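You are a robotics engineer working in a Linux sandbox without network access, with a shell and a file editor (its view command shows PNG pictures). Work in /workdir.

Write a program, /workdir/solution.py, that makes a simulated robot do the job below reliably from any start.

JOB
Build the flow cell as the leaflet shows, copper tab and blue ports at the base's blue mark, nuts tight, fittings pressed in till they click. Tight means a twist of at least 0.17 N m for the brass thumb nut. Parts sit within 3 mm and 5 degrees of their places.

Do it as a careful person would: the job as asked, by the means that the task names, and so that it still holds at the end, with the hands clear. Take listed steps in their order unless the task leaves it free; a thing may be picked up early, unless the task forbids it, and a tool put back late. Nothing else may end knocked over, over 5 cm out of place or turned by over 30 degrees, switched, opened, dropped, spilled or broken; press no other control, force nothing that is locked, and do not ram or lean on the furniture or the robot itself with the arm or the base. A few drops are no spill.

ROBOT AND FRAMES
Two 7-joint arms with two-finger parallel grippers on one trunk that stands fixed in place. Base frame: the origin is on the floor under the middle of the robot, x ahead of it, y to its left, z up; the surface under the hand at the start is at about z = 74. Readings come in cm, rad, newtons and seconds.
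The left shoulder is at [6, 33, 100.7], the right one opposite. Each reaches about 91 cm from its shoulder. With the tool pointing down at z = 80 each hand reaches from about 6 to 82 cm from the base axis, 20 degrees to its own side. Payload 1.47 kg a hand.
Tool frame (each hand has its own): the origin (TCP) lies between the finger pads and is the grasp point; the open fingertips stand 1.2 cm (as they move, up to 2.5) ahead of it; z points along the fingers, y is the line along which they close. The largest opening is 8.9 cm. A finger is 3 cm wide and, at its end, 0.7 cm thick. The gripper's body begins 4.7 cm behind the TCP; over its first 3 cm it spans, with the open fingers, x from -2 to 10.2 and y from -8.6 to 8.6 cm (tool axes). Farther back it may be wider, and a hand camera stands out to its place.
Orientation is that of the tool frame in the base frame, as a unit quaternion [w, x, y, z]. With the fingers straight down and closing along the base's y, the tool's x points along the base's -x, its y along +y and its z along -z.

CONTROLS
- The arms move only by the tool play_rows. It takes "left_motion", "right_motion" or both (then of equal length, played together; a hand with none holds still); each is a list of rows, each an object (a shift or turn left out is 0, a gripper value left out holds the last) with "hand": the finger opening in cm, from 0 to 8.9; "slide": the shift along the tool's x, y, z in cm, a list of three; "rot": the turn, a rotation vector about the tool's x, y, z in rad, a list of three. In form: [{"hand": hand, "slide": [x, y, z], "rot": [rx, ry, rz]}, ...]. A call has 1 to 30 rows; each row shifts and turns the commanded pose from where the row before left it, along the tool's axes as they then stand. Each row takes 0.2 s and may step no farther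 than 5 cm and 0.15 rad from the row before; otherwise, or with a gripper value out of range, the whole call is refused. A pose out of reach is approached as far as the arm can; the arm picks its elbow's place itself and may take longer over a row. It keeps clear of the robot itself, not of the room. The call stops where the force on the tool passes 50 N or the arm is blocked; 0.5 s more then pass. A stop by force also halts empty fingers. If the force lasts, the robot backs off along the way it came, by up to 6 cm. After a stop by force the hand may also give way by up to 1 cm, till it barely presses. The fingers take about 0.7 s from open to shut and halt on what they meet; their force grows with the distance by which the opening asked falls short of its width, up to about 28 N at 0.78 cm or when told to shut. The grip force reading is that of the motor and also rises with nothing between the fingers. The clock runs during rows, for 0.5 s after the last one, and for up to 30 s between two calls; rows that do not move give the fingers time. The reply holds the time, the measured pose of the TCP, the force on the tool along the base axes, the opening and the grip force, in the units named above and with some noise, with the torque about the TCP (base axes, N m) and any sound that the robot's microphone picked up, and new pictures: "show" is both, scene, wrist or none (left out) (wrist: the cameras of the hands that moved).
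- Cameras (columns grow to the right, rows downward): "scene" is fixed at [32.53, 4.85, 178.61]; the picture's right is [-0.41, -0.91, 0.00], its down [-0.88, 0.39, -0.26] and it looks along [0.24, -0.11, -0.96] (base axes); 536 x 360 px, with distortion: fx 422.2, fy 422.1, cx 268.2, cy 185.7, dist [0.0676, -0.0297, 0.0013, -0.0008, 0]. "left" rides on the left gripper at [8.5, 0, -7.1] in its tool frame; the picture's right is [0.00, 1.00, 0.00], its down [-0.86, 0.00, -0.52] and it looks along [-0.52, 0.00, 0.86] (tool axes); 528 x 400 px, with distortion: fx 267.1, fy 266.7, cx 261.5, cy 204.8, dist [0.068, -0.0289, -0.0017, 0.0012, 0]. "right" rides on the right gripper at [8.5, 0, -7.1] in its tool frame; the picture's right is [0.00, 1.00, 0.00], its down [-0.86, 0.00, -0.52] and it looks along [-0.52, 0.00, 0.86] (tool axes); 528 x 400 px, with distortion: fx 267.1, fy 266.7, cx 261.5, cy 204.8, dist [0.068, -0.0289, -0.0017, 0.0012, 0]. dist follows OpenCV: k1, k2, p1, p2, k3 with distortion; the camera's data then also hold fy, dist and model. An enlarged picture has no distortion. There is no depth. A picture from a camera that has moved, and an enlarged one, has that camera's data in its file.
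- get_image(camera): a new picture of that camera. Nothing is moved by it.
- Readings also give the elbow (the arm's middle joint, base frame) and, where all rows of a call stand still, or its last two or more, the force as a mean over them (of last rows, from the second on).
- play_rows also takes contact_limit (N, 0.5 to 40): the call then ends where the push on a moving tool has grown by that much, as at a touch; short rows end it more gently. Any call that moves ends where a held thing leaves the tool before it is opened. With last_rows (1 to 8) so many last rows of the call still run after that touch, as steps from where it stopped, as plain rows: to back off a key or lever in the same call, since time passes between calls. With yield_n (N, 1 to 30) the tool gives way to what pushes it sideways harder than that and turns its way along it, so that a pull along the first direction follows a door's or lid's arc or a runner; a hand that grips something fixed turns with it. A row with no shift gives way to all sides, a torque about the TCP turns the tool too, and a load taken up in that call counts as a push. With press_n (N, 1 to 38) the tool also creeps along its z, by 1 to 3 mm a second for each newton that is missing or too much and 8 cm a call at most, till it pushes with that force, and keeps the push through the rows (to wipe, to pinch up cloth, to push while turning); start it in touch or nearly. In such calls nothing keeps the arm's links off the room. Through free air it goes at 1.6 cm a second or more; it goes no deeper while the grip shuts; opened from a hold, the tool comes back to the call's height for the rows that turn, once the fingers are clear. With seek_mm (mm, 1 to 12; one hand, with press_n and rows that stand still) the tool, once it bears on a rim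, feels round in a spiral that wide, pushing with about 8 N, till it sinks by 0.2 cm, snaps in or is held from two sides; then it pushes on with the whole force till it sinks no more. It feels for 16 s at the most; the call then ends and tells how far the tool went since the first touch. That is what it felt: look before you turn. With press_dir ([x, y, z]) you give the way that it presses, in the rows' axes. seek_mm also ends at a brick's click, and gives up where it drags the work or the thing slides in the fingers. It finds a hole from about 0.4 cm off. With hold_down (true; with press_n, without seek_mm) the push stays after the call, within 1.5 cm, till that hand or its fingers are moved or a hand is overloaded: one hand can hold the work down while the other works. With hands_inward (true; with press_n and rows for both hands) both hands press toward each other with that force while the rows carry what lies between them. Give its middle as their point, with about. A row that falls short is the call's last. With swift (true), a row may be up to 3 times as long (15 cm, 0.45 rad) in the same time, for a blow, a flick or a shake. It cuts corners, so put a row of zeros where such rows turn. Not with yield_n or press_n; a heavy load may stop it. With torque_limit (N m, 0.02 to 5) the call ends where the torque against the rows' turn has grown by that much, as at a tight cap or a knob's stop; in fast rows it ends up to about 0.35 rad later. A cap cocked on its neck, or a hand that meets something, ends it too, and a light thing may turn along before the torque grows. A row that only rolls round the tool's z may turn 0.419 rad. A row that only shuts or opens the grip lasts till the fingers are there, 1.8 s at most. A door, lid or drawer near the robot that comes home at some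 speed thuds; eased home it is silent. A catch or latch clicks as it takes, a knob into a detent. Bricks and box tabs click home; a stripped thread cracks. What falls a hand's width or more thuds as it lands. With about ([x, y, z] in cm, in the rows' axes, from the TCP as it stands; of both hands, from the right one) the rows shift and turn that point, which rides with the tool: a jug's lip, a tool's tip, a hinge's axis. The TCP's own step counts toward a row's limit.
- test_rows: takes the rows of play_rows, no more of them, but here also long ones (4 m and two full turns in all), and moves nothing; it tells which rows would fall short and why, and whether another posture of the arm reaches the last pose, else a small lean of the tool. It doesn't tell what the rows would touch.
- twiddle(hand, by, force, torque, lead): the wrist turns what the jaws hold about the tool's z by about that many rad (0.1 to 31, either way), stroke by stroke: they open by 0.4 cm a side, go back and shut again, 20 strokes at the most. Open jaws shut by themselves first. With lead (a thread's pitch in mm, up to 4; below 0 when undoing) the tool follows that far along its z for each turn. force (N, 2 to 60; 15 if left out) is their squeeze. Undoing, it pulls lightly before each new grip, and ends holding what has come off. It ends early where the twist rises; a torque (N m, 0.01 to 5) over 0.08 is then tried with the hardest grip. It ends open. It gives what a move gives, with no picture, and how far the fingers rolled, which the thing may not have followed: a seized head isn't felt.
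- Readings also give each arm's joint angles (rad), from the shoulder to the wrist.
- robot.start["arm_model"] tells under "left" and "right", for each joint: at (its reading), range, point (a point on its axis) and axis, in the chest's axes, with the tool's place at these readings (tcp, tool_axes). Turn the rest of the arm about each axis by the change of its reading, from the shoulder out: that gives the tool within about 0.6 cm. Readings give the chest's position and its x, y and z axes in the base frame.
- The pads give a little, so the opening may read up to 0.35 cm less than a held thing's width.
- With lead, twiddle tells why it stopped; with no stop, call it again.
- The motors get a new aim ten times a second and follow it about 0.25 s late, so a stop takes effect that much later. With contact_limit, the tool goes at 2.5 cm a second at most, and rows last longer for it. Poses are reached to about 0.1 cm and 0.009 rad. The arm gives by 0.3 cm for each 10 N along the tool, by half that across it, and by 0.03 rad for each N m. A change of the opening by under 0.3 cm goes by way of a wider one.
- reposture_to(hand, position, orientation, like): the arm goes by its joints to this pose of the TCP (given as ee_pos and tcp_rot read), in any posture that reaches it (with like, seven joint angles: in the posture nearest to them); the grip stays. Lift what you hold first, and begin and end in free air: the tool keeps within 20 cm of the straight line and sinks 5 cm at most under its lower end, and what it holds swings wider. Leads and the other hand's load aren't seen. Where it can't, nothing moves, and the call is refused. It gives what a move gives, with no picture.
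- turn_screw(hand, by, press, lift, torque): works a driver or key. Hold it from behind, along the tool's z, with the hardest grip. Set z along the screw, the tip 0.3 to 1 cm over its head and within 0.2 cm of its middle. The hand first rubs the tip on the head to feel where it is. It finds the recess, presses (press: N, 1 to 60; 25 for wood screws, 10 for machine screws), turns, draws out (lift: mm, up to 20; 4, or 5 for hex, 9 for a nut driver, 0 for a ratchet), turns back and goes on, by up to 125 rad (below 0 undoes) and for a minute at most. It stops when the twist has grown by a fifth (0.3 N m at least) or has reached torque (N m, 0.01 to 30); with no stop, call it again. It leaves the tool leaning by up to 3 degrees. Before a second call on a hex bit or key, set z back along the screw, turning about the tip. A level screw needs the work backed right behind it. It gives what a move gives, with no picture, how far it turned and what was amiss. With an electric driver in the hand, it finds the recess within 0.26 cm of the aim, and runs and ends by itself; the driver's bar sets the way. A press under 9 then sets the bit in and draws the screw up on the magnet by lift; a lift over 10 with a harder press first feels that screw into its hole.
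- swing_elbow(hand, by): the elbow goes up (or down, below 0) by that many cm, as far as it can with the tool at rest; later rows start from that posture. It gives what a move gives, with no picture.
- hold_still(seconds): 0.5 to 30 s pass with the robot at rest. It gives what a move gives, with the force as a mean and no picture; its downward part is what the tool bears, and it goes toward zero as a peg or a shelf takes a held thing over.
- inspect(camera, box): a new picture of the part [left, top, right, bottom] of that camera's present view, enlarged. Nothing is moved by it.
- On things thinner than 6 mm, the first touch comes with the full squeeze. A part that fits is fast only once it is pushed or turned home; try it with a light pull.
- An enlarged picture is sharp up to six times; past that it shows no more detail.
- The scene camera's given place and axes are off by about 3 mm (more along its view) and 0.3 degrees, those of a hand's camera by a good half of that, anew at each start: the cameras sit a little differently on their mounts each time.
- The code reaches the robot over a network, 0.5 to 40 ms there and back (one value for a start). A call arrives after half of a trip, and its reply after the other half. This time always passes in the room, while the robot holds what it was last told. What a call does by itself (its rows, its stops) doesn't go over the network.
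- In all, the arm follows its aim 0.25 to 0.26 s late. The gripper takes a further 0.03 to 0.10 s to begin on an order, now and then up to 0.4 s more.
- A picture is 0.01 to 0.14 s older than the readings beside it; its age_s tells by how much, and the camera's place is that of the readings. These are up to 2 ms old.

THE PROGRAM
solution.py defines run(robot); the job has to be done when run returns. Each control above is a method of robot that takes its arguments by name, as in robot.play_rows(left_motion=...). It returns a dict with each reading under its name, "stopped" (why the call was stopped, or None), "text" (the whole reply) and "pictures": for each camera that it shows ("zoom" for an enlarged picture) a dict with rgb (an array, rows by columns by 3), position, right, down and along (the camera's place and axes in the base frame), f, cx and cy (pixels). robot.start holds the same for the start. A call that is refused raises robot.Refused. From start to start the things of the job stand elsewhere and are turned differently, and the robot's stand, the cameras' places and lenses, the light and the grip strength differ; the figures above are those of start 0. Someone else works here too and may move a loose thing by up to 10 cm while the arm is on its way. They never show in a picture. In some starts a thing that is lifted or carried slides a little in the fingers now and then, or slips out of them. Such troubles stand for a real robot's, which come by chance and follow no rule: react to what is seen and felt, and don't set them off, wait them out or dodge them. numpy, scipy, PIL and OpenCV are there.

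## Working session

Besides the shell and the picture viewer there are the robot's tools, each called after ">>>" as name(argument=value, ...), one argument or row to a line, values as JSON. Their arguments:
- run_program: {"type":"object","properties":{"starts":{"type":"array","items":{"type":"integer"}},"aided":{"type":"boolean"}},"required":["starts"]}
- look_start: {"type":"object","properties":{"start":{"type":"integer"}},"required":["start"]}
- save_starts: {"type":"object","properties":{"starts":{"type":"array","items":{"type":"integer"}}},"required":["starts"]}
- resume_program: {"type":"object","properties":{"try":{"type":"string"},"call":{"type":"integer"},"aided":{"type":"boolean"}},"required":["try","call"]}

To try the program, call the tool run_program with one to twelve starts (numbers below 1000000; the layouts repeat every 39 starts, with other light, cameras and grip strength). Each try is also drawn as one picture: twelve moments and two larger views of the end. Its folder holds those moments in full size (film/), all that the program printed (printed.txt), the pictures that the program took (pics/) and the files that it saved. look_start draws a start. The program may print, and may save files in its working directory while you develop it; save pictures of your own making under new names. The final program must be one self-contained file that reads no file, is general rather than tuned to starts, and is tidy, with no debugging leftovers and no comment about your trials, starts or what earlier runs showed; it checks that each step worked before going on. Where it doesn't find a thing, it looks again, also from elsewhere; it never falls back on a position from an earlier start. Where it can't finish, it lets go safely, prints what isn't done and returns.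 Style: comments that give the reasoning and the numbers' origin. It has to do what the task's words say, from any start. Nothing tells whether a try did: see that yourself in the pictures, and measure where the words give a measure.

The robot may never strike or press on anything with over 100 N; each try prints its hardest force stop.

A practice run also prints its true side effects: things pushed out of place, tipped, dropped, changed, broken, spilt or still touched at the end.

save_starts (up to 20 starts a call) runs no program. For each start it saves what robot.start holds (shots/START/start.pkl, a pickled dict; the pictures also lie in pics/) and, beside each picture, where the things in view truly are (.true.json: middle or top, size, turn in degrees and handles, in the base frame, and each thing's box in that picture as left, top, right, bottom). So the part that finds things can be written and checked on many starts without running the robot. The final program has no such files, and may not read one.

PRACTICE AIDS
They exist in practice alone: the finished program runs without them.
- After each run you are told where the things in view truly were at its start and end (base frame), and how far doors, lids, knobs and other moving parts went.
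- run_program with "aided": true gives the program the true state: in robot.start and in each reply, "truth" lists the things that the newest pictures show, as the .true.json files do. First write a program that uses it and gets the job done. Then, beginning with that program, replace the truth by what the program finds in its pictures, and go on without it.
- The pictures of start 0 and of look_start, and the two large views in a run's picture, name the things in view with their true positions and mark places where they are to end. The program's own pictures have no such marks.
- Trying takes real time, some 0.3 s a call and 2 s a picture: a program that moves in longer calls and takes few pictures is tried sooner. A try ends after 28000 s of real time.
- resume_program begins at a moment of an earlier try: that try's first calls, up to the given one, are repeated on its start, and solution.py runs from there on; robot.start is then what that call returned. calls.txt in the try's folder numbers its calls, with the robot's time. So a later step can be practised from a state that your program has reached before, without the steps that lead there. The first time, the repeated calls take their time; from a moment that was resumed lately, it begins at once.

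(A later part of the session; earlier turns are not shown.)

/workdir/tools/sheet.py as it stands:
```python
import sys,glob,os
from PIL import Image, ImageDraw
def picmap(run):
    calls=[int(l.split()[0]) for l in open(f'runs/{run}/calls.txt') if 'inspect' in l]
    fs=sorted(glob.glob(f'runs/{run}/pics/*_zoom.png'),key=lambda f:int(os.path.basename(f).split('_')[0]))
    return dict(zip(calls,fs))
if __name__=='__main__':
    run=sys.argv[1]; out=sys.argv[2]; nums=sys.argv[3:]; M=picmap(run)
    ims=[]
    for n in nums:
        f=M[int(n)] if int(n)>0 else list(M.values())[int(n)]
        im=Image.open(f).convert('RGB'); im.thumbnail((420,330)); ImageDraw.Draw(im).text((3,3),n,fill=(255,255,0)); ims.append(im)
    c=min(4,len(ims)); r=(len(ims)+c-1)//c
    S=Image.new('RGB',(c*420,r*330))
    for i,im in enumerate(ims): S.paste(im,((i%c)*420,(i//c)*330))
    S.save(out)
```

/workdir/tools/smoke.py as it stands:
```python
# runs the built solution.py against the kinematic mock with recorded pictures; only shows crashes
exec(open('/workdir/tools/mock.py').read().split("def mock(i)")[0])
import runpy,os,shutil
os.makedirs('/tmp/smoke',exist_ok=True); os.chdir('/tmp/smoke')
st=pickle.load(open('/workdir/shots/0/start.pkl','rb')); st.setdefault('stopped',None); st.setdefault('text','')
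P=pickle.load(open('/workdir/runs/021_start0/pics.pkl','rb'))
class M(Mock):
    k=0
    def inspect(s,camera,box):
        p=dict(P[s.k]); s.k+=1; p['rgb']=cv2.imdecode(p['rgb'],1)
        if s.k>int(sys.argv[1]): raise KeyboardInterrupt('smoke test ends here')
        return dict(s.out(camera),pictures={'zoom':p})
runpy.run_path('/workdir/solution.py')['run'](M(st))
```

```bash
cd /workdir && diff src_031/solution_031.py.txt solution.py; timeout 500 python3 tools/smoke.py 16 2>&1 | tail -5
```

```text
80a81,84
> def levelled(T):
>     return pose(*T[:3, 3], heading(T))
> 
> 
351c355
< LID = len(LAYERS) - 1  # the end plate's index there
---
> PAD, LID = 2, len(LAYERS) - 1  # the indices of the felt and the end plate there
648c652
<     return (r > 1.3 * b) & (r > 0.5)  # orange, even where it glares
---
>     return (r > 1.3 * b) & (r > 0.5)  # orange, even where glare makes it pale
763c767
<         if is_coloured(rgb, 'orange'):
---
>         if any(is_coloured(self.colour(place(T, corner)), 'orange') for corner in corners):  # some may glare white
1654a1659
> BASE_BOX = (6.5, 4.7, 4.2)  # half the size of the base with its rods, and a little more
1762c1767
<         finder = Finder(self.around(T, (6.5, 4.7, 4.2)) + views, self.grey)
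---
>         finder = Finder(self.around(T, BASE_BOX) + views, self.grey)
2045a2051,2061
>     def reach_into_cell(self, thing, pitches, opening, margin=CLEAR):
>         """Brings the open fingers round a thing in the cell; returns the base's pose in the tool frame."""
>         arm, planner = self.right, Planner(self.things())
>         grasp = min(usual_grasps(thing, pitches), key=lambda g: g.cost + planner.rate(arm, g.T, opening, margin)[0])
>         hold = inverse(grasp.T) @ self.base
>         self.come_over(arm, grasp.T, opening)
>         arm.grip(opening)
>         self.measure_cell(self.look_at(arm, self.cell()[0], thing))
>         self.come_down(arm, self.base @ inverse(hold))
>         return hold
> 
2049c2065
<         arm, planner = self.right, Planner(self.things())
---
>         arm = self.right
2053,2060c2069,2070
<         opening = opening_for(handle.kind.width) + 0.3
<         grasp = min(usual_grasps(handle, FETCH), key=lambda g: g.cost + planner.rate(arm, g.T, opening)[0])
<         hold = inverse(grasp.T) @ self.base
<         self.come_over(arm, grasp.T, opening)
<         arm.grip(opening)
<         self.measure_cell(self.look_at(arm, self.cell()[0]))
<         self.come_down(arm, self.base @ inverse(hold))
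<         arm.pinch(grasp.width, handle.kind.name)
---
>         hold = self.reach_into_cell(handle, FETCH, opening_for(handle.kind.width) + 0.3)
>         arm.pinch(handle.kind.width, handle.kind.name)
2167a2178,2203
>     def centre_felt(self):
>         """The frame's window clears the felt by 0.1 cm.  It catches on a felt that lies as far aside
>         as the gasket's play allows, or that has turned in the fingers and stayed with one edge on
>         the gasket.  That shows only from the sides; such a felt is slid to the middle."""
>         arm, spot = self.right, PARTS[PAD][1]
>         for corrections in itertools.count():
>             views = self.around(self.base, BASE_BOX)
>             self.measure_cell(views)
>             middle = self.base @ spot
>             T = self.measure(views, self.part(PAD), [0.15, 0.15, 0.15, 0.05, 0.05, 0.03]).T
>             aside = difference(middle, T)[:2]
>             self.built[PAD].T = spot @ pose(*np.clip(aside, -0.08, 0.08))  # as far as the frame can follow
>             foot = place(T, patch(0, 0, 0, (FELT_LENGTH / 2, FELT.width / 2, 0)))
>             flat = foot[:, 2].max() < middle[2, 3] + 0.55 * GASKET.height
>             if flat and np.abs(aside).max() < 0.125 or corrections == 3:
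>                 return
>             felt = Thing(FELT, at_height(levelled(T), middle[2, 3]))  # so the tips end just over the gasket
>             self.reach_into_cell(felt, DIRECT, opening_for(FELT.width) + 0.5, GRAZE)
>             arm.pinch(FELT.width, FELT.name)
>             hold = inverse(arm.T) @ T
>             hold[1, 3] -= place(hold, 0.75 * FELT.height * UP)[1]  # the fingers have centred its upper half
>             put = middle @ inverse(levelled(arm.T @ hold)) @ arm.T
>             self.poise(at_height(put, arm.T[2, 3] + 0.1))
>             arm.sink(put[2, 3] - 0.2, 0.1, guard=4, give=10)
>             arm.release()
> 
2172a2209,2210
>             if index == PAD + 1:  # the frame has play on the pins, by which it follows the felt
>                 put = self.part(PAD).T @ inverse(self.base @ PARTS[PAD][1]) @ put
2180,2182c2218,2224
<         if not self.fell_in(index, 0.18):  # less than a plate's thickness
<             self.build_in(index, seat)
<             self.check_part(index)
---
>         if self.fell_in(index, 0.18):  # less than a plate's thickness
>             return
>         covered = any(apart(thing.T, self.base) < PLATE[1] for thing in self.loose)
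>         if index == PAD + 1 and not covered:
>             self.centre_felt()
>         self.build_in(index, seat)
>         self.check_part(index)
2188,2193c2230,2231
<         arm, planner, nut, opening = self.right, Planner(self.things()), self.part(index), 3.6
<         grasp = min(usual_grasps(nut, [0]), key=lambda g: planner.rate(arm, g.T, opening, GRAZE)[0])
<         self.come_over(arm, grasp.T, opening)
<         arm.grip(opening)
<         self.measure_cell(self.look_at(arm, self.cell()[0], nut))
<         self.come_down(arm, self.part(index).T @ inverse(grasp.hold))
---
>         arm = self.right
>         self.reach_into_cell(self.part(index), [0], opening_for(NUT.width) + 0.35, GRAZE)
    ~~~~^^^^^^^^^^^^^^^^^^^^^^^^^^^^^^^^^^^^^^^^^^^^^^^^^^^^^^^^^^^^^^^
  File "<string>", line 1, in <module>
  File "<string>", line 1, in <module>
  File "<string>", line 4, in <module>
ImportError: cannot import name 'sheet' from 'sheet' (/workdir/tools/sheet.py)
```

```bash
cd /workdir && cat tools/smoke.py; grep -ln "from sheet import" tools/*.py; ls tools; grep -n "def opening_for" -A8 src/*.py; grep -n "^NUT " src/*.py;  grep -n "def usual_grasps" -A32 src/p6*.py
```

```text
# runs the built solution.py against the kinematic mock with recorded pictures; only shows crashes
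exec(open('/workdir/tools/mock.py').read().split("def mock(i)")[0])
import runpy,os,shutil
os.makedirs('/tmp/smoke',exist_ok=True); os.chdir('/tmp/smoke')
st=pickle.load(open('/workdir/shots/0/start.pkl','rb')); st.setdefault('stopped',None); st.setdefault('text','')
P=pickle.load(open('/workdir/runs/021_start0/pics.pkl','rb'))
class M(Mock):
    k=0
    def inspect(s,camera,box):
        p=dict(P[s.k]); s.k+=1; p['rgb']=cv2.imdecode(p['rgb'],1)
        if s.k>int(sys.argv[1]): raise KeyboardInterrupt('smoke test ends here')
        return dict(s.out(camera),pictures={'zoom':p})
runpy.run_path('/workdir/solution.py')['run'](M(st))
tools/geo.py
tools/off.py
tools/pk.py
case.py
dry.py
ed.py
ends.py
ev.sh
geo.py
ls.sh
mk.sh
mock.py
mockall.sh
off.py
pic.py
pk.py
r31.py
sheet.py
shove_test.py
smoke.py
surveys.py
src/p5_arm.py:110:def opening_for(width, letting_go=False):
src/p5_arm.py-111-    """The least opening that allows for the errors of a picture, or that frees a thing."""
src/p5_arm.py-112-    return width + (0.8 if not letting_go else 1.0 if width > 2 else 0.45)
src/p5_arm.py-113-
src/p5_arm.py-114-
src/p5_arm.py-115-REST = {'right': pose(36, -28, 102) @ tool(0), 'left': pose(25, 42, 105) @ tool(-30 * DEG)}
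src/p5_arm.py-116-
src/p5_arm.py-117-
src/p5_arm.py-118-class Arm:
src/p1_shapes.py:335:NUT = Kind('thumb nut', nut_shape(), 1.6, 2.45, 0.3, 0, 1.05, 'brass')
45:def usual_grasps(thing, pitches):
46-    """Grasps across the middle of a level thing, or of a round one on its side.  The least pitch
47-    that will do is the best."""
48-    kind, T = thing.kind, thing.T
49-    for pitch in {side * pitch * DEG for pitch in pitches for side in (1, -1)}:
50-        if is_lying(thing):  # also off its middle, for the fingers to pass something or the bench
51-            points, lowest = kind.middle + np.array([0, 0.3, 0.85, -0.8]), thing.middle()[2] - kind.width / 2 + 0.1
52-            yaws = np.arctan2(T[1, 2], T[0, 2]) + np.array([0, np.pi])
53-        elif is_level(thing):
54-            points = [max(kind.middle, kind.tips + 0.4)]
55-            lowest = T[2, 3] + kind.tips - (kind.tips > 1) * min(0.4, 1.5 * np.sin(abs(pitch)))
56-            yaws = heading(T) + np.arange(0, 2 * np.pi - 1e-6, np.pi if kind.period else 15 * DEG)
57-        else:
58-            return
59-        for z, yaw in itertools.product(points, yaws):
60-            G = grasp_pose(place(T, UP * z), max(lowest, TABLE + 0.02), yaw, pitch, kind.width)
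61-            yield Grasp(thing, G, kind.width, 1.2 * np.sqrt(abs(pitch) / DEG) + 2 * abs(z - points[0]), CLEAR)
62-
63-
64-def odd_grasps(thing):
65-    """Any grasp that the fingers can get on a thing that is tilted or hemmed in."""
66-    kind, T = thing.kind, thing.T
67-    stances, depths = [(pitch, 0) for pitch in (0, 12, -12, 24, -24, 35, -35, 45, 55)], [0.8, 0.5, 0.33]
68-    if kind.period:
69-        depths.append(0.13)  # a round thing would squirt out of so shallow a grip
70-    else:
71-        stances += [(pitch, aside) for pitch in (0, 12) for aside in (-1.0, 1.0)]  # by the edge of the pads
72-        T = T @ pose(yaw=np.arctan2(T[2, 1], T[2, 0]))  # so that one of its closing lines is level
73-    for point, axis, width in kind.grips():
74-        point, axis = place(T, point), T[:3, :3] @ axis
75-        if abs(axis[2]) > np.sin(47 * DEG):
76-            continue
77-        frame, up = pose(*point), unit(UP - axis[2] * axis)
```

```bash
cd /workdir && sed -i 's/^from sheet import sheet.*$//' tools/off.py && grep -n "sheet" tools/off.py tools/mock.py; timeout 500 python3 tools/smoke.py 16 2>&1 | tail -5
```

```text
    reply = self.robot.inspect(camera=self.name, box=[int(edge) for edge in box])
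  File "/workdir/tools/smoke.py", line 11, in inspect
    if s.k>int(sys.argv[1]): raise KeyboardInterrupt('smoke test ends here')
                             ^^^^^^^^^^^^^^^^^^^^^^^^^^^^^^^^^^^^^^^^^^^^^^^
KeyboardInterrupt: smoke test ends here
```

>>> run_program(
  starts=[137,142,160,205,311,32,33,34,35,36,37,38],
  aided=false,
)

```text
start 137: the program ran to its end; ended at 1740 s after 690 calls; force stops 0; side effects: none; picture: runs/034_start137/film.png
truly, at the start (base frame, cm): cell base middle [60.7, -19.3, 78.2], turned -102.0 degrees; copper cathode middle [38.5, 9.8, 75.6], turned -175.0 degrees; black gasket middle [40.4, 1.9, 75.6], turned -175.0 degrees; white flow frame middle [61.8, -4.4, 75.9], turned 5.0 degrees; black gasket middle [51.4, -5.2, 75.6], turned 5.0 degrees; orange membrane middle [50.8, 2.8, 75.6], turned 5.0 degrees; black gasket middle [61.1, 3.6, 75.6], turned 5.0 degrees; white flow frame middle [41.1, -6.1, 75.9], turned -175.0 degrees; black gasket middle [50.1, 10.7, 75.6], turned 5.0 degrees; titanium anode middle [61.7, 11.7, 75.6], turned 5.0 degrees; carbon felt pad middle [48.3, -26.2, 74.5], turned 159.0 degrees; cell end plate middle [50.1, -43.6, 74.7], turned 127.0 degrees; brass thumb nut middle [58.4, -32.3, 74.8], turned 72.0 degrees; brass thumb nut middle [60.4, -37.1, 74.8], turned 91.0 degrees; brass thumb nut middle [64.6, -51.9, 74.8], turned -98.0 degrees; brass thumb nut middle [54.3, -56.7, 74.8], turned -43.0 degrees
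truly, at the end (base frame, cm): cell base middle [60.6, -19.4, 78.2], turned -103.0 degrees; copper cathode middle [60.9, -18.2, 76.1], turned 77.0 degrees; black gasket middle [60.7, -19.4, 76.4], turned -103.0 degrees; white flow frame middle [60.6, -19.4, 78.6], turned 77.0 degrees; black gasket middle [60.6, -19.4, 77.5], turned 77.0 degrees; orange membrane middle [60.6, -19.5, 77.8], turned 77.0 degrees; black gasket middle [60.6, -19.4, 79.2], turned 77.0 degrees; white flow frame middle [60.7, -19.4, 77.0], turned -103.0 degrees; black gasket middle [60.7, -19.4, 78.1], turned 77.0 degrees; titanium anode middle [60.4, -20.6, 79.5], turned -103.0 degrees; carbon felt pad middle [60.7, -19.5, 76.8], turned -103.0 degrees; cell end plate middle [60.6, -19.5, 80.3], turned -103.0 degrees; brass thumb nut middle [62.5, -24.6, 81.8], turned -104.0 degrees; brass thumb nut middle [56.7, -23.2, 81.8], turned -60.0 degrees; brass thumb nut middle [64.6, -15.6, 81.8], turned 165.0 degrees; brass thumb nut middle [58.7, -14.3, 81.8], turned -109.0 degrees
a thumb nut is not seen; looking again
the fingers closed to 0.56 cm on the blue fitting; looking again
The cell is built.

start 142: the program ran to its end; ended at 1821 s after 733 calls; force stops 0; side effects: none; picture: runs/034_start142/film.png
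truly, at the start (base frame, cm): cell base middle [70.7, -9.2, 78.2], turned 98.0 degrees; copper cathode middle [51.5, 19.6, 75.6], turned 179.0 degrees; black gasket middle [52.6, 11.6, 75.6], turned 179.0 degrees; white flow frame middle [73.3, 3.2, 75.9], turned -1.0 degrees; black gasket middle [62.9, 3.4, 75.6], turned -1.0 degrees; orange membrane middle [63.0, 11.4, 75.6], turned -1.0 degrees; black gasket middle [73.4, 11.2, 75.6], turned -1.0 degrees; white flow frame middle [52.5, 3.6, 75.9], turned 179.0 degrees; black gasket middle [63.1, 19.4, 75.6], turned -1.0 degrees; titanium anode middle [74.7, 19.2, 75.6], turned -1.0 degrees; carbon felt pad middle [63.4, -19.4, 74.5], turned -177.0 degrees; cell end plate middle [51.3, -10.4, 74.7], turned -143.0 degrees; brass thumb nut middle [65.5, -24.1, 74.8], turned 86.0 degrees; brass thumb nut middle [61.6, -29.3, 74.8], turned 13.0 degrees; brass thumb nut middle [55.3, -31.5, 74.8], turned 97.0 degrees; brass thumb nut middle [65.2, -35.6, 74.8], turned 98.0 degrees
truly, at the end (base frame, cm): cell base middle [66.8, -9.8, 78.2], turned 90.0 degrees; copper cathode middle [66.9, -11.0, 76.1], turned -90.0 degrees; black gasket middle [66.8, -9.8, 76.4], turned -91.0 degrees; white flow frame middle [66.8, -9.8, 78.6], turned 90.0 degrees; black gasket middle [66.8, -9.8, 77.5], turned 90.0 degrees; orange membrane middle [66.8, -9.8, 77.8], turned 90.0 degrees; black gasket middle [66.8, -9.7, 79.2], turned 89.0 degrees; white flow frame middle [66.8, -9.8, 77.0], turned -90.0 degrees; black gasket middle [66.9, -9.8, 78.1], turned 90.0 degrees; titanium anode middle [66.9, -8.6, 79.5], turned 90.0 degrees; carbon felt pad middle [66.8, -9.8, 76.8], turned 89.0 degrees; cell end plate middle [66.9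, -9.8, 80.3], turned 90.0 degrees; brass thumb nut middle [63.8, -14.4, 81.8], turned 68.0 degrees; brass thumb nut middle [63.9, -5.2, 81.8], turned 28.0 degrees; brass thumb nut middle [69.8, -14.4, 81.8], turned -77.0 degrees; brass thumb nut middle [69.9, -5.2, 81.8], turned -9.0 degrees
The cell is built.

start 160: the program ran to its end; ended at 1970 s after 823 calls; force stops 0; side effects: none; picture: runs/034_start160/film.png
truly, at the start (base frame, cm): cell base middle [56.0, -7.9, 78.2], turned -89.0 degrees; copper cathode middle [51.2, 19.5, 75.6], turned -180.0 degrees; black gasket middle [52.4, 11.5, 75.6], turned -180.0 degrees; white flow frame middle [73.2, 3.5, 75.9], turned 0.0 degrees; black gasket middle [62.8, 3.5, 75.6], turned 0.0 degrees; orange membrane middle [62.8, 11.5, 75.6], turned 0.0 degrees; black gasket middle [73.2, 11.5, 75.6], turned 0.0 degrees; white flow frame middle [52.4, 3.5, 75.9], turned -180.0 degrees; black gasket middle [62.8, 19.5, 75.6], turned 0.0 degrees; titanium anode middle [74.4, 19.5, 75.6], turned 0.0 degrees; carbon felt pad middle [58.3, -32.2, 74.5], turned -36.0 degrees; cell end plate middle [38.9, -8.8, 74.7], turned -56.0 degrees; brass thumb nut middle [63.9, -16.8, 74.8], turned 76.0 degrees; brass thumb nut middle [51.7, -28.2, 74.8], turned 86.0 degrees; brass thumb nut middle [66.7, -41.8, 74.8], turned 88.0 degrees; brass thumb nut middle [52.7, -37.7, 74.8], turned -168.0 degrees
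truly, at the end (base frame, cm): cell base middle [55.9, -8.1, 78.2], turned -90.0 degrees; copper cathode middle [55.9, -7.0, 76.1], turned 90.0 degrees; black gasket middle [55.9, -8.2, 76.4], turned -90.0 degrees; white flow frame middle [55.9, -8.2, 78.6], turned 90.0 degrees; black gasket middle [55.9, -8.1, 77.5], turned 91.0 degrees; orange membrane middle [55.9, -8.2, 77.8], turned 90.0 degrees; black gasket middle [55.9, -8.1, 79.2], turned 90.0 degrees; white flow frame middle [55.9, -8.1, 77.0], turned -90.0 degrees; black gasket middle [55.9, -8.1, 78.1], turned 90.0 degrees; titanium anode middle [55.9, -9.3, 79.5], turned -90.0 degrees; cell end plate middle [55.9, -8.2, 80.3], turned -89.0 degrees; brass thumb nut middle [52.9, -12.8, 81.8], turned -41.0 degrees; brass thumb nut middle [52.9, -3.6, 81.8], turned -21.0 degrees; brass thumb nut middle [58.9, -3.5, 81.9], turned 161.0 degrees; brass thumb nut middle [58.9, -12.7, 81.8], turned -151.0 degrees; blue hose fitting middle [54.3, -6.7, 81.9], turned 11.0 degrees
the copper cathode is no longer in the right hand; looking again
the titanium anode is no longer in the left hand; looking again
the red fitting does not sit in the fingers as it should; looking again
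The cell is built.

start 205: the program ran to its end; ended at 1625 s after 637 calls; force stops 0; side effects: none; picture: runs/034_start205/film.png
truly, at the start (base frame, cm): cell base middle [63.7, -8.7, 78.2], turned 162.0 degrees; copper cathode middle [50.0, 23.5, 75.6], turned 175.0 degrees; black gasket middle [50.4, 15.4, 75.6], turned 175.0 degrees; white flow frame middle [70.4, 5.4, 75.9], turned -5.0 degrees; black gasket middle [60.0, 6.4, 75.6], turned -5.0 degrees; orange membrane middle [60.8, 14.4, 75.6], turned -5.0 degrees; black gasket middle [71.1, 13.4, 75.6], turned -5.0 degrees; white flow frame middle [49.7, 7.4, 75.9], turned 175.0 degrees; black gasket middle [61.5, 22.4, 75.6], turned -5.0 degrees; titanium anode middle [73.1, 21.3, 75.6], turned -5.0 degrees; carbon felt pad middle [45.1, -27.4, 74.5], turned 149.0 degrees; cell end plate middle [43.6, -15.0, 74.7], turned -138.0 degrees; brass thumb nut middle [54.6, -21.9, 74.8], turned -59.0 degrees; brass thumb nut middle [51.8, -29.5, 74.8], turned 89.0 degrees; brass thumb nut middle [64.0, -27.2, 74.8], turned 177.0 degrees; brass thumb nut middle [55.3, -34.3, 74.8], turned 32.0 degrees
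truly, at the end (base frame, cm): cell base middle [63.7, -8.7, 78.2], turned 163.0 degrees; copper cathode middle [64.8, -9.1, 76.1], turned -18.0 degrees; black gasket middle [63.7, -8.7, 76.4], turned 163.0 degrees; white flow frame middle [63.7, -8.8, 78.6], turned -18.0 degrees; black gasket middle [63.7, -8.7, 77.5], turned -18.0 degrees; orange membrane middle [63.7, -8.7, 77.8], turned -17.0 degrees; black gasket middle [63.7, -8.7, 79.2], turned -18.0 degrees; white flow frame middle [63.7, -8.8, 77.0], turned 163.0 degrees; black gasket middle [63.7, -8.8, 78.1], turned -17.0 degrees; titanium anode middle [62.5, -8.4, 79.5], turned 162.0 degrees; cell end plate middle [63.6, -8.7, 80.3], turned 163.0 degrees; brass thumb nut middle [60.2, -4.5, 81.8], turned 104.0 degrees; brass thumb nut middle [69.0, -7.3, 81.8], turned -3.0 degrees; brass thumb nut middle [67.2, -13.0, 81.9], turned -106.0 degrees; brass thumb nut middle [58.4, -10.2, 81.8], turned 14.0 degrees; blue hose fitting middle [64.6, -10.6, 81.9], turned 40.0 degrees
The cell is built.

start 311: the program ran to its end; ended at 1683 s after 679 calls; force stops 0; side effects: none; picture: runs/034_start311/film.png
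truly, at the start (base frame, cm): cell base middle [65.4, -19.2, 78.2], turned -89.0 degrees; copper cathode middle [50.7, 11.0, 75.6], turned 177.0 degrees; black gasket middle [51.5, 2.9, 75.6], turned 177.0 degrees; white flow frame middle [71.8, -6.1, 75.9], turned -3.0 degrees; black gasket middle [61.4, -5.6, 75.6], turned -3.0 degrees; orange membrane middle [61.9, 2.4, 75.6], turned -3.0 degrees; black gasket middle [72.2, 1.9, 75.6], turned -3.0 degrees; white flow frame middle [51.1, -5.0, 75.9], turned 177.0 degrees; black gasket middle [62.3, 10.4, 75.6], turned -3.0 degrees; titanium anode middle [73.8, 9.8, 75.6], turned -3.0 degrees; carbon felt pad middle [48.4, -30.8, 74.5], turned 157.0 degrees; cell end plate middle [38.8, -40.6, 74.7], turned -168.0 degrees; brass thumb nut middle [56.0, -21.2, 74.8], turned 92.0 degrees; brass thumb nut middle [56.5, -38.7, 74.8], turned 177.0 degrees; brass thumb nut middle [69.0, -35.4, 74.8], turned 99.0 degrees; brass thumb nut middle [51.4, -38.9, 74.8], turned 3.0 degrees
truly, at the end (base frame, cm): cell base middle [65.3, -19.2, 78.2], turned -89.0 degrees; copper cathode middle [65.3, -18.1, 76.1], turned 91.0 degrees; black gasket middle [65.3, -19.3, 76.4], turned -89.0 degrees; white flow frame middle [65.3, -19.2, 78.6], turned 92.0 degrees; black gasket middle [65.3, -19.2, 77.5], turned 91.0 degrees; orange membrane middle [65.3, -19.2, 77.8], turned 91.0 degrees; black gasket middle [65.3, -19.2, 79.2], turned 91.0 degrees; white flow frame middle [65.3, -19.3, 77.0], turned -88.0 degrees; black gasket middle [65.3, -19.2, 78.1], turned 92.0 degrees; titanium anode middle [65.3, -20.5, 79.5], turned -88.0 degrees; cell end plate middle [65.3, -19.3, 80.3], turned -88.0 degrees; brass thumb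 nut middle [62.4, -23.9, 81.8], turned -110.0 degrees; brass thumb nut middle [68.4, -23.8, 81.8], turned -176.0 degrees; brass thumb nut middle [68.2, -14.6, 81.9], turned -130.0 degrees; brass thumb nut middle [62.2, -14.7, 81.8], turned -122.0 degrees; blue hose fitting middle [66.7, -17.8, 81.9], turned -43.0 degrees
The cell is built.

start 32: the program ran to its end; ended at 1666 s after 677 calls; force stops 0; side effects: none; picture: runs/034_start32/film.png
truly, at the start (base frame, cm): cell base middle [64.4, -9.8, 78.2], turned -37.0 degrees; copper cathode middle [48.1, 20.6, 75.6], turned 179.0 degrees; black gasket middle [49.1, 12.6, 75.6], turned 179.0 degrees; white flow frame middle [69.8, 4.2, 75.9], turned -1.0 degrees; black gasket middle [59.4, 4.4, 75.6], turned -1.0 degrees; orange membrane middle [59.5, 12.4, 75.6], turned -1.0 degrees; black gasket middle [69.9, 12.2, 75.6], turned -1.0 degrees; white flow frame middle [49.0, 4.6, 75.9], turned 179.0 degrees; black gasket middle [59.7, 20.4, 75.6], turned -1.0 degrees; titanium anode middle [71.3, 20.2, 75.6], turned -1.0 degrees; carbon felt pad middle [76.5, -41.3, 74.5], turned 87.0 degrees; cell end plate middle [47.2, -17.2, 74.7], turned -43.0 degrees; brass thumb nut middle [61.6, -20.9, 74.8], turned 88.0 degrees; brass thumb nut middle [57.8, -27.6, 74.8], turned -30.0 degrees; brass thumb nut middle [64.8, -29.4, 74.8], turned 68.0 degrees; brass thumb nut middle [63.7, -41.3, 74.8], turned -11.0 degrees
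truly, at the end (base frame, cm): cell base middle [64.4, -9.7, 78.2], turned -37.0 degrees; copper cathode middle [63.5, -9.0, 76.1], turned 143.0 degrees; black gasket middle [64.4, -9.7, 76.4], turned 143.0 degrees; white flow frame middle [64.4, -9.8, 78.6], turned -37.0 degrees; black gasket middle [64.4, -9.7, 77.5], turned -37.0 degrees; orange membrane middle [64.4, -9.7, 77.8], turned -37.0 degrees; black gasket middle [64.4, -9.8, 79.2], turned -37.0 degrees; white flow frame middle [64.4, -9.7, 77.0], turned 143.0 degrees; black gasket middle [64.4, -9.7, 78.1], turned -37.0 degrees; titanium anode middle [65.4, -10.5, 79.5], turned -37.0 degrees; cell end plate middle [64.4, -9.8, 80.3], turned -37.0 degrees; brass thumb nut middle [69.8, -10.1, 81.8], turned 82.0 degrees; brass thumb nut middle [58.9, -9.4, 81.8], turned -108.0 degrees; brass thumb nut middle [62.5, -4.6, 81.9], turned 123.0 degrees; brass thumb nut middle [66.2, -14.9, 81.8], turned 136.0 degrees; blue hose fitting middle [62.3, -10.1, 81.9], turned 54.0 degrees
The cell is built.

start 33: the program ran to its end; ended at 1568 s after 611 calls; force stops 0; side effects: none; picture: runs/034_start33/film.png
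truly, at the start (base frame, cm): cell base middle [59.1, -14.2, 78.2], turned 89.0 degrees; copper cathode middle [39.9, 18.2, 75.6], turned 172.0 degrees; black gasket middle [40.0, 10.1, 75.6], turned 172.0 degrees; white flow frame middle [59.5, -0.7, 75.9], turned -8.0 degrees; black gasket middle [49.2, 0.7, 75.6], turned -8.0 degrees; orange membrane middle [50.3, 8.6, 75.6], turned -8.0 degrees; black gasket middle [60.6, 7.2, 75.6], turned -8.0 degrees; white flow frame middle [38.9, 2.1, 75.9], turned 172.0 degrees; black gasket middle [51.4, 16.5, 75.6], turned -8.0 degrees; titanium anode middle [62.9, 14.9, 75.6], turned -8.0 degrees; carbon felt pad middle [44.6, -37.8, 74.5], turned 37.0 degrees; cell end plate middle [46.0, -27.4, 74.7], turned 161.0 degrees; brass thumb nut middle [62.5, -24.1, 74.8], turned 86.0 degrees; brass thumb nut middle [74.4, -19.1, 74.8], turned -133.0 degrees; brass thumb nut middle [57.7, -35.6, 74.8], turned -64.0 degrees; brass thumb nut middle [64.1, -43.9, 74.8], turned 37.0 degrees
truly, at the end (base frame, cm): cell base middle [59.1, -14.2, 78.2], turned 89.0 degrees; copper cathode middle [59.1, -15.4, 76.1], turned -91.0 degrees; black gasket middle [59.1, -14.2, 77.5], turned -91.0 degrees; white flow frame middle [59.1, -14.2, 78.6], turned 89.0 degrees; black gasket middle [59.1, -14.2, 76.4], turned 89.0 degrees; orange membrane middle [59.1, -14.2, 77.8], turned 89.0 degrees; black gasket middle [59.1, -14.3, 79.2], turned 90.0 degrees; white flow frame middle [59.1, -14.2, 77.0], turned -91.0 degrees; black gasket middle [59.1, -14.2, 78.1], turned 89.0 degrees; titanium anode middle [59.1, -13.0, 79.5], turned 89.0 degrees; cell end plate middle [59.1, -14.2, 80.3], turned 89.0 degrees; brass thumb nut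 middle [56.2, -9.6, 81.8], turned -169.0 degrees; brass thumb nut middle [56.0, -18.8, 81.9], turned -142.0 degrees; brass thumb nut middle [62.0, -18.9, 81.8], turned 131.0 degrees; brass thumb nut middle [62.2, -9.7, 81.8], turned -158.0 degrees; blue hose fitting middle [57.6, -15.6, 81.9], turned 73.0 degrees
The cell is built.

start 34: the program ran to its end; ended at 1694 s after 689 calls; force stops 0; side effects: none; picture: runs/034_start34/film.png
truly, at the start (base frame, cm): cell base middle [59.5, -6.5, 78.2], turned 3.0 degrees; copper cathode middle [47.8, 22.6, 75.6], turned 180.0 degrees; black gasket middle [48.9, 14.6, 75.6], turned 180.0 degrees; white flow frame middle [69.7, 6.5, 75.9], turned 0.0 degrees; black gasket middle [59.3, 6.5, 75.6], turned 0.0 degrees; orange membrane middle [59.3, 14.5, 75.6], turned 0.0 degrees; black gasket middle [69.7, 14.5, 75.6], turned 0.0 degrees; white flow frame middle [48.9, 6.6, 75.9], turned 180.0 degrees; black gasket middle [59.4, 22.5, 75.6], turned 0.0 degrees; titanium anode middle [71.0, 22.5, 75.6], turned 0.0 degrees; carbon felt pad middle [53.7, -40.8, 74.5], turned -4.0 degrees; cell end plate middle [44.6, -13.1, 74.7], turned 158.0 degrees; brass thumb nut middle [71.5, -9.0, 74.8], turned -116.0 degrees; brass thumb nut middle [53.9, -29.5, 74.8], turned 91.0 degrees; brass thumb nut middle [57.2, -34.4, 74.8], turned 101.0 degrees; brass thumb nut middle [50.6, -35.4, 74.8], turned 22.0 degrees
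truly, at the end (base frame, cm): cell base middle [59.5, -6.5, 78.2], turned 4.0 degrees; copper cathode middle [58.4, -6.5, 76.1], turned -176.0 degrees; black gasket middle [59.6, -6.5, 76.4], turned -176.0 degrees; white flow frame middle [59.5, -6.5, 78.6], turned 4.0 degrees; black gasket middle [59.6, -6.4, 77.5], turned 4.0 degrees; orange membrane middle [59.6, -6.5, 77.8], turned 4.0 degrees; black gasket middle [59.5, -6.5, 79.2], turned 4.0 degrees; white flow frame middle [59.6, -6.5, 77.0], turned -176.0 degrees; black gasket middle [59.5, -6.5, 78.1], turned 4.0 degrees; titanium anode middle [60.8, -6.4, 79.5], turned 4.0 degrees; cell end plate middle [59.6, -6.5, 80.3], turned 4.0 degrees; brass thumb nut middle [54.7, -3.8, 81.9], turned -44.0 degrees; brass thumb nut middle [63.9, -3.2, 81.8], turned 125.0 degrees; brass thumb nut middle [64.3, -9.2, 81.8], turned -51.0 degrees; brass thumb nut middle [55.1, -9.8, 81.8], turned -62.0 degrees; blue hose fitting middle [58.0, -5.1, 81.9], turned 167.0 degrees
The cell is built.

start 35: the program ran to its end; ended at 2027 s after 829 calls; force stops 0; side effects: none; picture: runs/034_start35/film.png
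truly, at the start (base frame, cm): cell base middle [62.6, -8.1, 78.2], turned -84.0 degrees; copper cathode middle [46.1, 20.8, 75.6], turned -175.0 degrees; black gasket middle [48.0, 12.9, 75.6], turned -175.0 degrees; white flow frame middle [69.3, 6.6, 75.9], turned 5.0 degrees; black gasket middle [59.0, 5.8, 75.6], turned 5.0 degrees; orange membrane middle [58.3, 13.8, 75.6], turned 5.0 degrees; black gasket middle [68.7, 14.6, 75.6], turned 5.0 degrees; white flow frame middle [48.6, 5.0, 75.9], turned -175.0 degrees; black gasket middle [57.7, 21.7, 75.6], turned 5.0 degrees; titanium anode middle [69.2, 22.7, 75.6], turned 5.0 degrees; carbon felt pad middle [49.9, -22.5, 74.5], turned -42.0 degrees; cell end plate middle [35.5, -23.7, 74.7], turned -104.0 degrees; brass thumb nut middle [52.1, -11.6, 74.8], turned 122.0 degrees; brass thumb nut middle [41.7, -13.6, 74.8], turned 153.0 degrees; brass thumb nut middle [52.0, -44.0, 74.8], turned 2.0 degrees; brass thumb nut middle [58.7, -34.7, 74.8], turned -5.0 degrees
truly, at the end (base frame, cm): cell base middle [62.6, -8.2, 78.2], turned -84.0 degrees; copper cathode middle [62.5, -7.0, 76.1], turned 96.0 degrees; black gasket middle [62.5, -8.2, 76.4], turned -84.0 degrees; white flow frame middle [62.6, -8.1, 78.6], turned 96.0 degrees; black gasket middle [62.6, -8.1, 77.5], turned 96.0 degrees; orange membrane middle [62.5, -8.2, 77.8], turned 96.0 degrees; black gasket middle [62.5, -8.2, 79.2], turned -84.0 degrees; white flow frame middle [62.6, -8.1, 77.0], turned -84.0 degrees; black gasket middle [62.5, -8.2, 78.1], turned 96.0 degrees; titanium anode middle [62.7, -9.4, 79.5], turned -84.0 degrees; cell end plate middle [62.5, -8.2, 80.3], turned -84.0 degrees; brass thumb nut middle [66.0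, -12.4, 81.8], turned 114.0 degrees; brass thumb nut middle [59.1, -3.9, 81.8], turned 3.0 degrees; brass thumb nut middle [65.0, -3.3, 81.9], turned 53.0 degrees; brass thumb nut middle [60.1, -13.1, 81.8], turned 152.0 degrees; blue hose fitting middle [63.8, -6.6, 81.9], turned 168.0 degrees
the gasket is no longer in the left hand; looking again
the gasket is no longer in the right hand; looking again
the thumb nut has slid in the fingers; looking again
The cell is built.

start 36: the program ran to its end; ended at 1646 s after 658 calls; force stops 0; side effects: none; picture: runs/034_start36/film.png
truly, at the start (base frame, cm): cell base middle [63.3, -6.9, 78.2], turned -7.0 degrees; copper cathode middle [44.3, 20.7, 75.6], turned -178.0 degrees; black gasket middle [45.8, 12.7, 75.6], turned -178.0 degrees; white flow frame middle [66.9, 5.6, 75.9], turned 2.0 degrees; black gasket middle [56.5, 5.1, 75.6], turned 2.0 degrees; orange membrane middle [56.2, 13.1, 75.6], turned 2.0 degrees; black gasket middle [66.6, 13.6, 75.6], turned 2.0 degrees; white flow frame middle [46.2, 4.7, 75.9], turned -178.0 degrees; black gasket middle [55.9, 21.1, 75.6], turned 2.0 degrees; titanium anode middle [67.5, 21.6, 75.6], turned 2.0 degrees; carbon felt pad middle [46.2, -14.4, 74.5], turned 7.0 degrees; cell end plate middle [33.7, -16.8, 74.7], turned 9.0 degrees; brass thumb nut middle [49.9, -20.8, 74.8], turned 164.0 degrees; brass thumb nut middle [58.4, -20.6, 74.8], turned 90.0 degrees; brass thumb nut middle [66.4, -22.5, 74.8], turned -173.0 degrees; brass thumb nut middle [54.6, -40.2, 74.8], turned 163.0 degrees
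truly, at the end (base frame, cm): cell base middle [63.2, -6.8, 78.2], turned -6.0 degrees; copper cathode middle [62.1, -6.7, 76.1], turned 174.0 degrees; black gasket middle [63.3, -6.8, 76.4], turned 174.0 degrees; white flow frame middle [63.3, -6.8, 78.6], turned -6.0 degrees; black gasket middle [63.3, -6.8, 77.5], turned -6.0 degrees; orange membrane middle [63.3, -6.8, 77.8], turned -6.0 degrees; black gasket middle [63.3, -6.8, 79.2], turned -6.0 degrees; white flow frame middle [63.3, -6.8, 77.0], turned 174.0 degrees; black gasket middle [63.3, -6.8, 78.1], turned -6.0 degrees; titanium anode middle [64.5, -6.9, 79.5], turned -6.0 degrees; carbon felt pad middle [63.3, -6.8, 76.8], turned -6.0 degrees; cell end plate middle [63.3, -6.8, 80.3], turned -6.0 degrees; brass thumb nut middle [58.4, -9.3, 81.8], turned 65.0 degrees; brass thumb nut middle [67.5, -10.3, 81.8], turned -72.0 degrees; brass thumb nut middle [59.0, -3.3, 81.9], turned -112.0 degrees; brass thumb nut middle [68.1, -4.3, 81.8], turned 161.0 degrees
The cell is built.

start 37: the program ran to its end; ended at 2078 s after 908 calls; force stops 0; side effects: none; picture: runs/034_start37/film.png
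truly, at the start (base frame, cm): cell base middle [57.4, -8.7, 78.2], turned -87.0 degrees; copper cathode middle [48.8, 21.7, 75.6], turned 178.0 degrees; black gasket middle [49.7, 13.7, 75.6], turned 178.0 degrees; white flow frame middle [70.1, 4.8, 75.9], turned -2.0 degrees; black gasket middle [59.7, 5.3, 75.6], turned -2.0 degrees; orange membrane middle [60.1, 13.3, 75.6], turned -2.0 degrees; black gasket middle [70.5, 12.8, 75.6], turned -2.0 degrees; white flow frame middle [49.3, 5.7, 75.9], turned 178.0 degrees; black gasket middle [60.4, 21.3, 75.6], turned -2.0 degrees; titanium anode middle [72.0, 20.8, 75.6], turned -2.0 degrees; carbon felt pad middle [68.7, -11.2, 74.5], turned 65.0 degrees; cell end plate middle [42.9, -14.8, 74.7], turned -26.0 degrees; brass thumb nut middle [55.4, -24.0, 74.8], turned 106.0 degrees; brass thumb nut middle [65.9, -20.1, 74.8], turned -173.0 degrees; brass thumb nut middle [58.8, -36.0, 74.8], turned 68.0 degrees; brass thumb nut middle [65.8, -41.9, 74.8], turned -178.0 degrees
truly, at the end (base frame, cm): cell base middle [57.4, -8.8, 78.2], turned -87.0 degrees; copper cathode middle [57.4, -7.6, 76.1], turned 92.0 degrees; black gasket middle [57.5, -8.8, 76.4], turned -87.0 degrees; white flow frame middle [57.4, -8.8, 78.6], turned 93.0 degrees; black gasket middle [57.5, -8.7, 77.5], turned 93.0 degrees; orange membrane middle [57.5, -8.8, 77.8], turned 93.0 degrees; black gasket middle [57.4, -8.7, 79.2], turned 93.0 degrees; white flow frame middle [57.5, -8.7, 77.0], turned -87.0 degrees; black gasket middle [57.4, -8.7, 78.1], turned 93.0 degrees; titanium anode middle [57.5, -10.0, 79.5], turned -87.0 degrees; carbon felt pad middle [57.5, -8.8, 76.8], turned 92.0 degrees; cell end plate middle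 [57.4, -8.8, 80.3], turned -87.0 degrees; brass thumb nut middle [54.2, -4.3, 81.8], turned -76.0 degrees; brass thumb nut middle [60.2, -4.0, 81.8], turned -133.0 degrees; brass thumb nut middle [60.7, -13.2, 81.8], turned 78.0 degrees; brass thumb nut middle [54.7, -13.5, 81.8], turned 55.0 degrees
the fingers closed to 1.57 cm on the thumb nut; looking again
The cell is built.

start 38: the program ran to its end; ended at 1834 s after 741 calls; force stops 0; side effects: none; picture: runs/034_start38/film.png
truly, at the start (base frame, cm): cell base middle [65.3, -19.2, 78.2], turned -89.0 degrees; copper cathode middle [50.7, 11.0, 75.6], turned 177.0 degrees; black gasket middle [51.5, 2.9, 75.6], turned 177.0 degrees; white flow frame middle [71.8, -6.1, 75.9], turned -3.0 degrees; black gasket middle [61.4, -5.6, 75.6], turned -3.0 degrees; orange membrane middle [61.9, 2.4, 75.6], turned -3.0 degrees; black gasket middle [72.2, 1.9, 75.6], turned -3.0 degrees; white flow frame middle [51.1, -5.1, 75.9], turned 177.0 degrees; black gasket middle [62.3, 10.4, 75.6], turned -3.0 degrees; titanium anode middle [73.8, 9.8, 75.6], turned -3.0 degrees; carbon felt pad middle [48.4, -30.8, 74.5], turned 157.0 degrees; cell end plate middle [38.8, -40.6, 74.7], turned -168.0 degrees; brass thumb nut middle [56.0, -21.2, 74.8], turned 92.0 degrees; brass thumb nut middle [56.5, -38.8, 74.8], turned 177.0 degrees; brass thumb nut middle [69.0, -35.4, 74.8], turned 99.0 degrees; brass thumb nut middle [51.4, -38.9, 74.8], turned 3.0 degrees
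truly, at the end (base frame, cm): cell base middle [65.3, -19.3, 78.2], turned -89.0 degrees; copper cathode middle [65.4, -18.1, 76.1], turned 91.0 degrees; black gasket middle [65.4, -19.3, 76.4], turned -90.0 degrees; white flow frame middle [65.3, -19.3, 78.6], turned 91.0 degrees; black gasket middle [65.3, -19.3, 77.5], turned 90.0 degrees; orange membrane middle [65.4, -19.3, 77.8], turned 91.0 degrees; black gasket middle [65.3, -19.3, 79.2], turned 91.0 degrees; white flow frame middle [65.4, -19.3, 77.0], turned -89.0 degrees; black gasket middle [65.3, -19.3, 78.1], turned 91.0 degrees; titanium anode middle [65.3, -20.5, 79.5], turned -89.0 degrees; cell end plate middle [65.3, -19.3, 80.3], turned -89.0 degrees; brass thumb nut middle [62.4, -23.9, 81.8], turned -20.0 degrees; brass thumb nut middle [68.4, -23.9, 81.9], turned -138.0 degrees; brass thumb nut middle [68.3, -14.7, 81.9], turned -118.0 degrees; brass thumb nut middle [62.3, -14.7, 81.8], turned -126.0 degrees; blue hose fitting middle [66.8, -17.9, 82.0], turned -44.0 degrees
the thumb nut is no longer in the right hand; looking again
The cell is built.
```

```bash
cd /workdir && mkdir -p src_034 && cp src/p*.py src_034/ && cp solution.py src_034/solution_034.py.txt && python3 tools/ends.py 034; ls runs/034_start32; cat tools/ends.py; for s in 137 142 160 205 311 32 33 34 35 36 37 38; do echo == $s; cat runs/034_start$s/printed.txt; done; head -30 runs/034_start32/calls.txt
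```

```text
calls.txt
film
film.png
pics
printed.txt
solution.py
import sys
exec(open('tools/sheet.py').read().split("if __name__")[0])
runs=sorted(glob.glob(f'runs/{sys.argv[1]}_start*'),key=lambda r:int(r.split('start')[1]))
S=Image.new('RGB',(4*480,((len(runs)+3)//4)*365))
for i,r in enumerate(runs):
    r=os.path.basename(r); im=Image.open(list(picmap(r).values())[-1]).convert('RGB'); im.thumbnail((480,365)); ImageDraw.Draw(im).text((3,3),r,fill=(255,255,0))
    S.paste(im,((i%4)*480,(i//4)*365))
S.save(f'pics/ends_{sys.argv[1]}.png')
== 137
a thumb nut is not seen; looking again
the fingers closed to 0.56 cm on the blue fitting; looking again
The cell is built.
== 142
The cell is built.
== 160
the copper cathode is no longer in the right hand; looking again
the titanium anode is no longer in the left hand; looking again
the red fitting does not sit in the fingers as it should; looking again
The cell is built.
== 205
The cell is built.
== 311
The cell is built.
== 32
The cell is built.
== 33
The cell is built.
== 34
The cell is built.
== 35
the gasket is no longer in the left hand; looking again
the gasket is no longer in the right hand; looking again
the thumb nut has slid in the fingers; looking again
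The cell is built.
== 36
The cell is built.
== 37
the fingers closed to 1.57 cm on the thumb nut; looking again
The cell is built.
== 38
the thumb nut is no longer in the right hand; looking again
The cell is built.
1 1.3 s play_rows
2 1.4 s inspect
3 4.1 s reposture_to
4 8.0 s reposture_to
5 8.1 s inspect
6 10.2 s reposture_to
7 10.2 s inspect
8 11.3 s reposture_to
9 11.4 s inspect
10 12.9 s reposture_to
11 12.9 s inspect
12 14.0 s reposture_to
13 14.0 s inspect
14 16.0 s reposture_to
15 16.0 s inspect
16 19.0 s reposture_to
17 21.9 s reposture_to
18 21.9 s inspect
19 23.0 s reposture_to
20 23.0 s inspect
21 24.8 s reposture_to
22 24.9 s inspect
23 28.3 s reposture_to
24 31.4 s reposture_to
25 31.5 s inspect
26 37.3 s reposture_to
27 37.4 s inspect
28 39.9 s reposture_to
29 39.9 s inspect
30 42.4 s reposture_to
```

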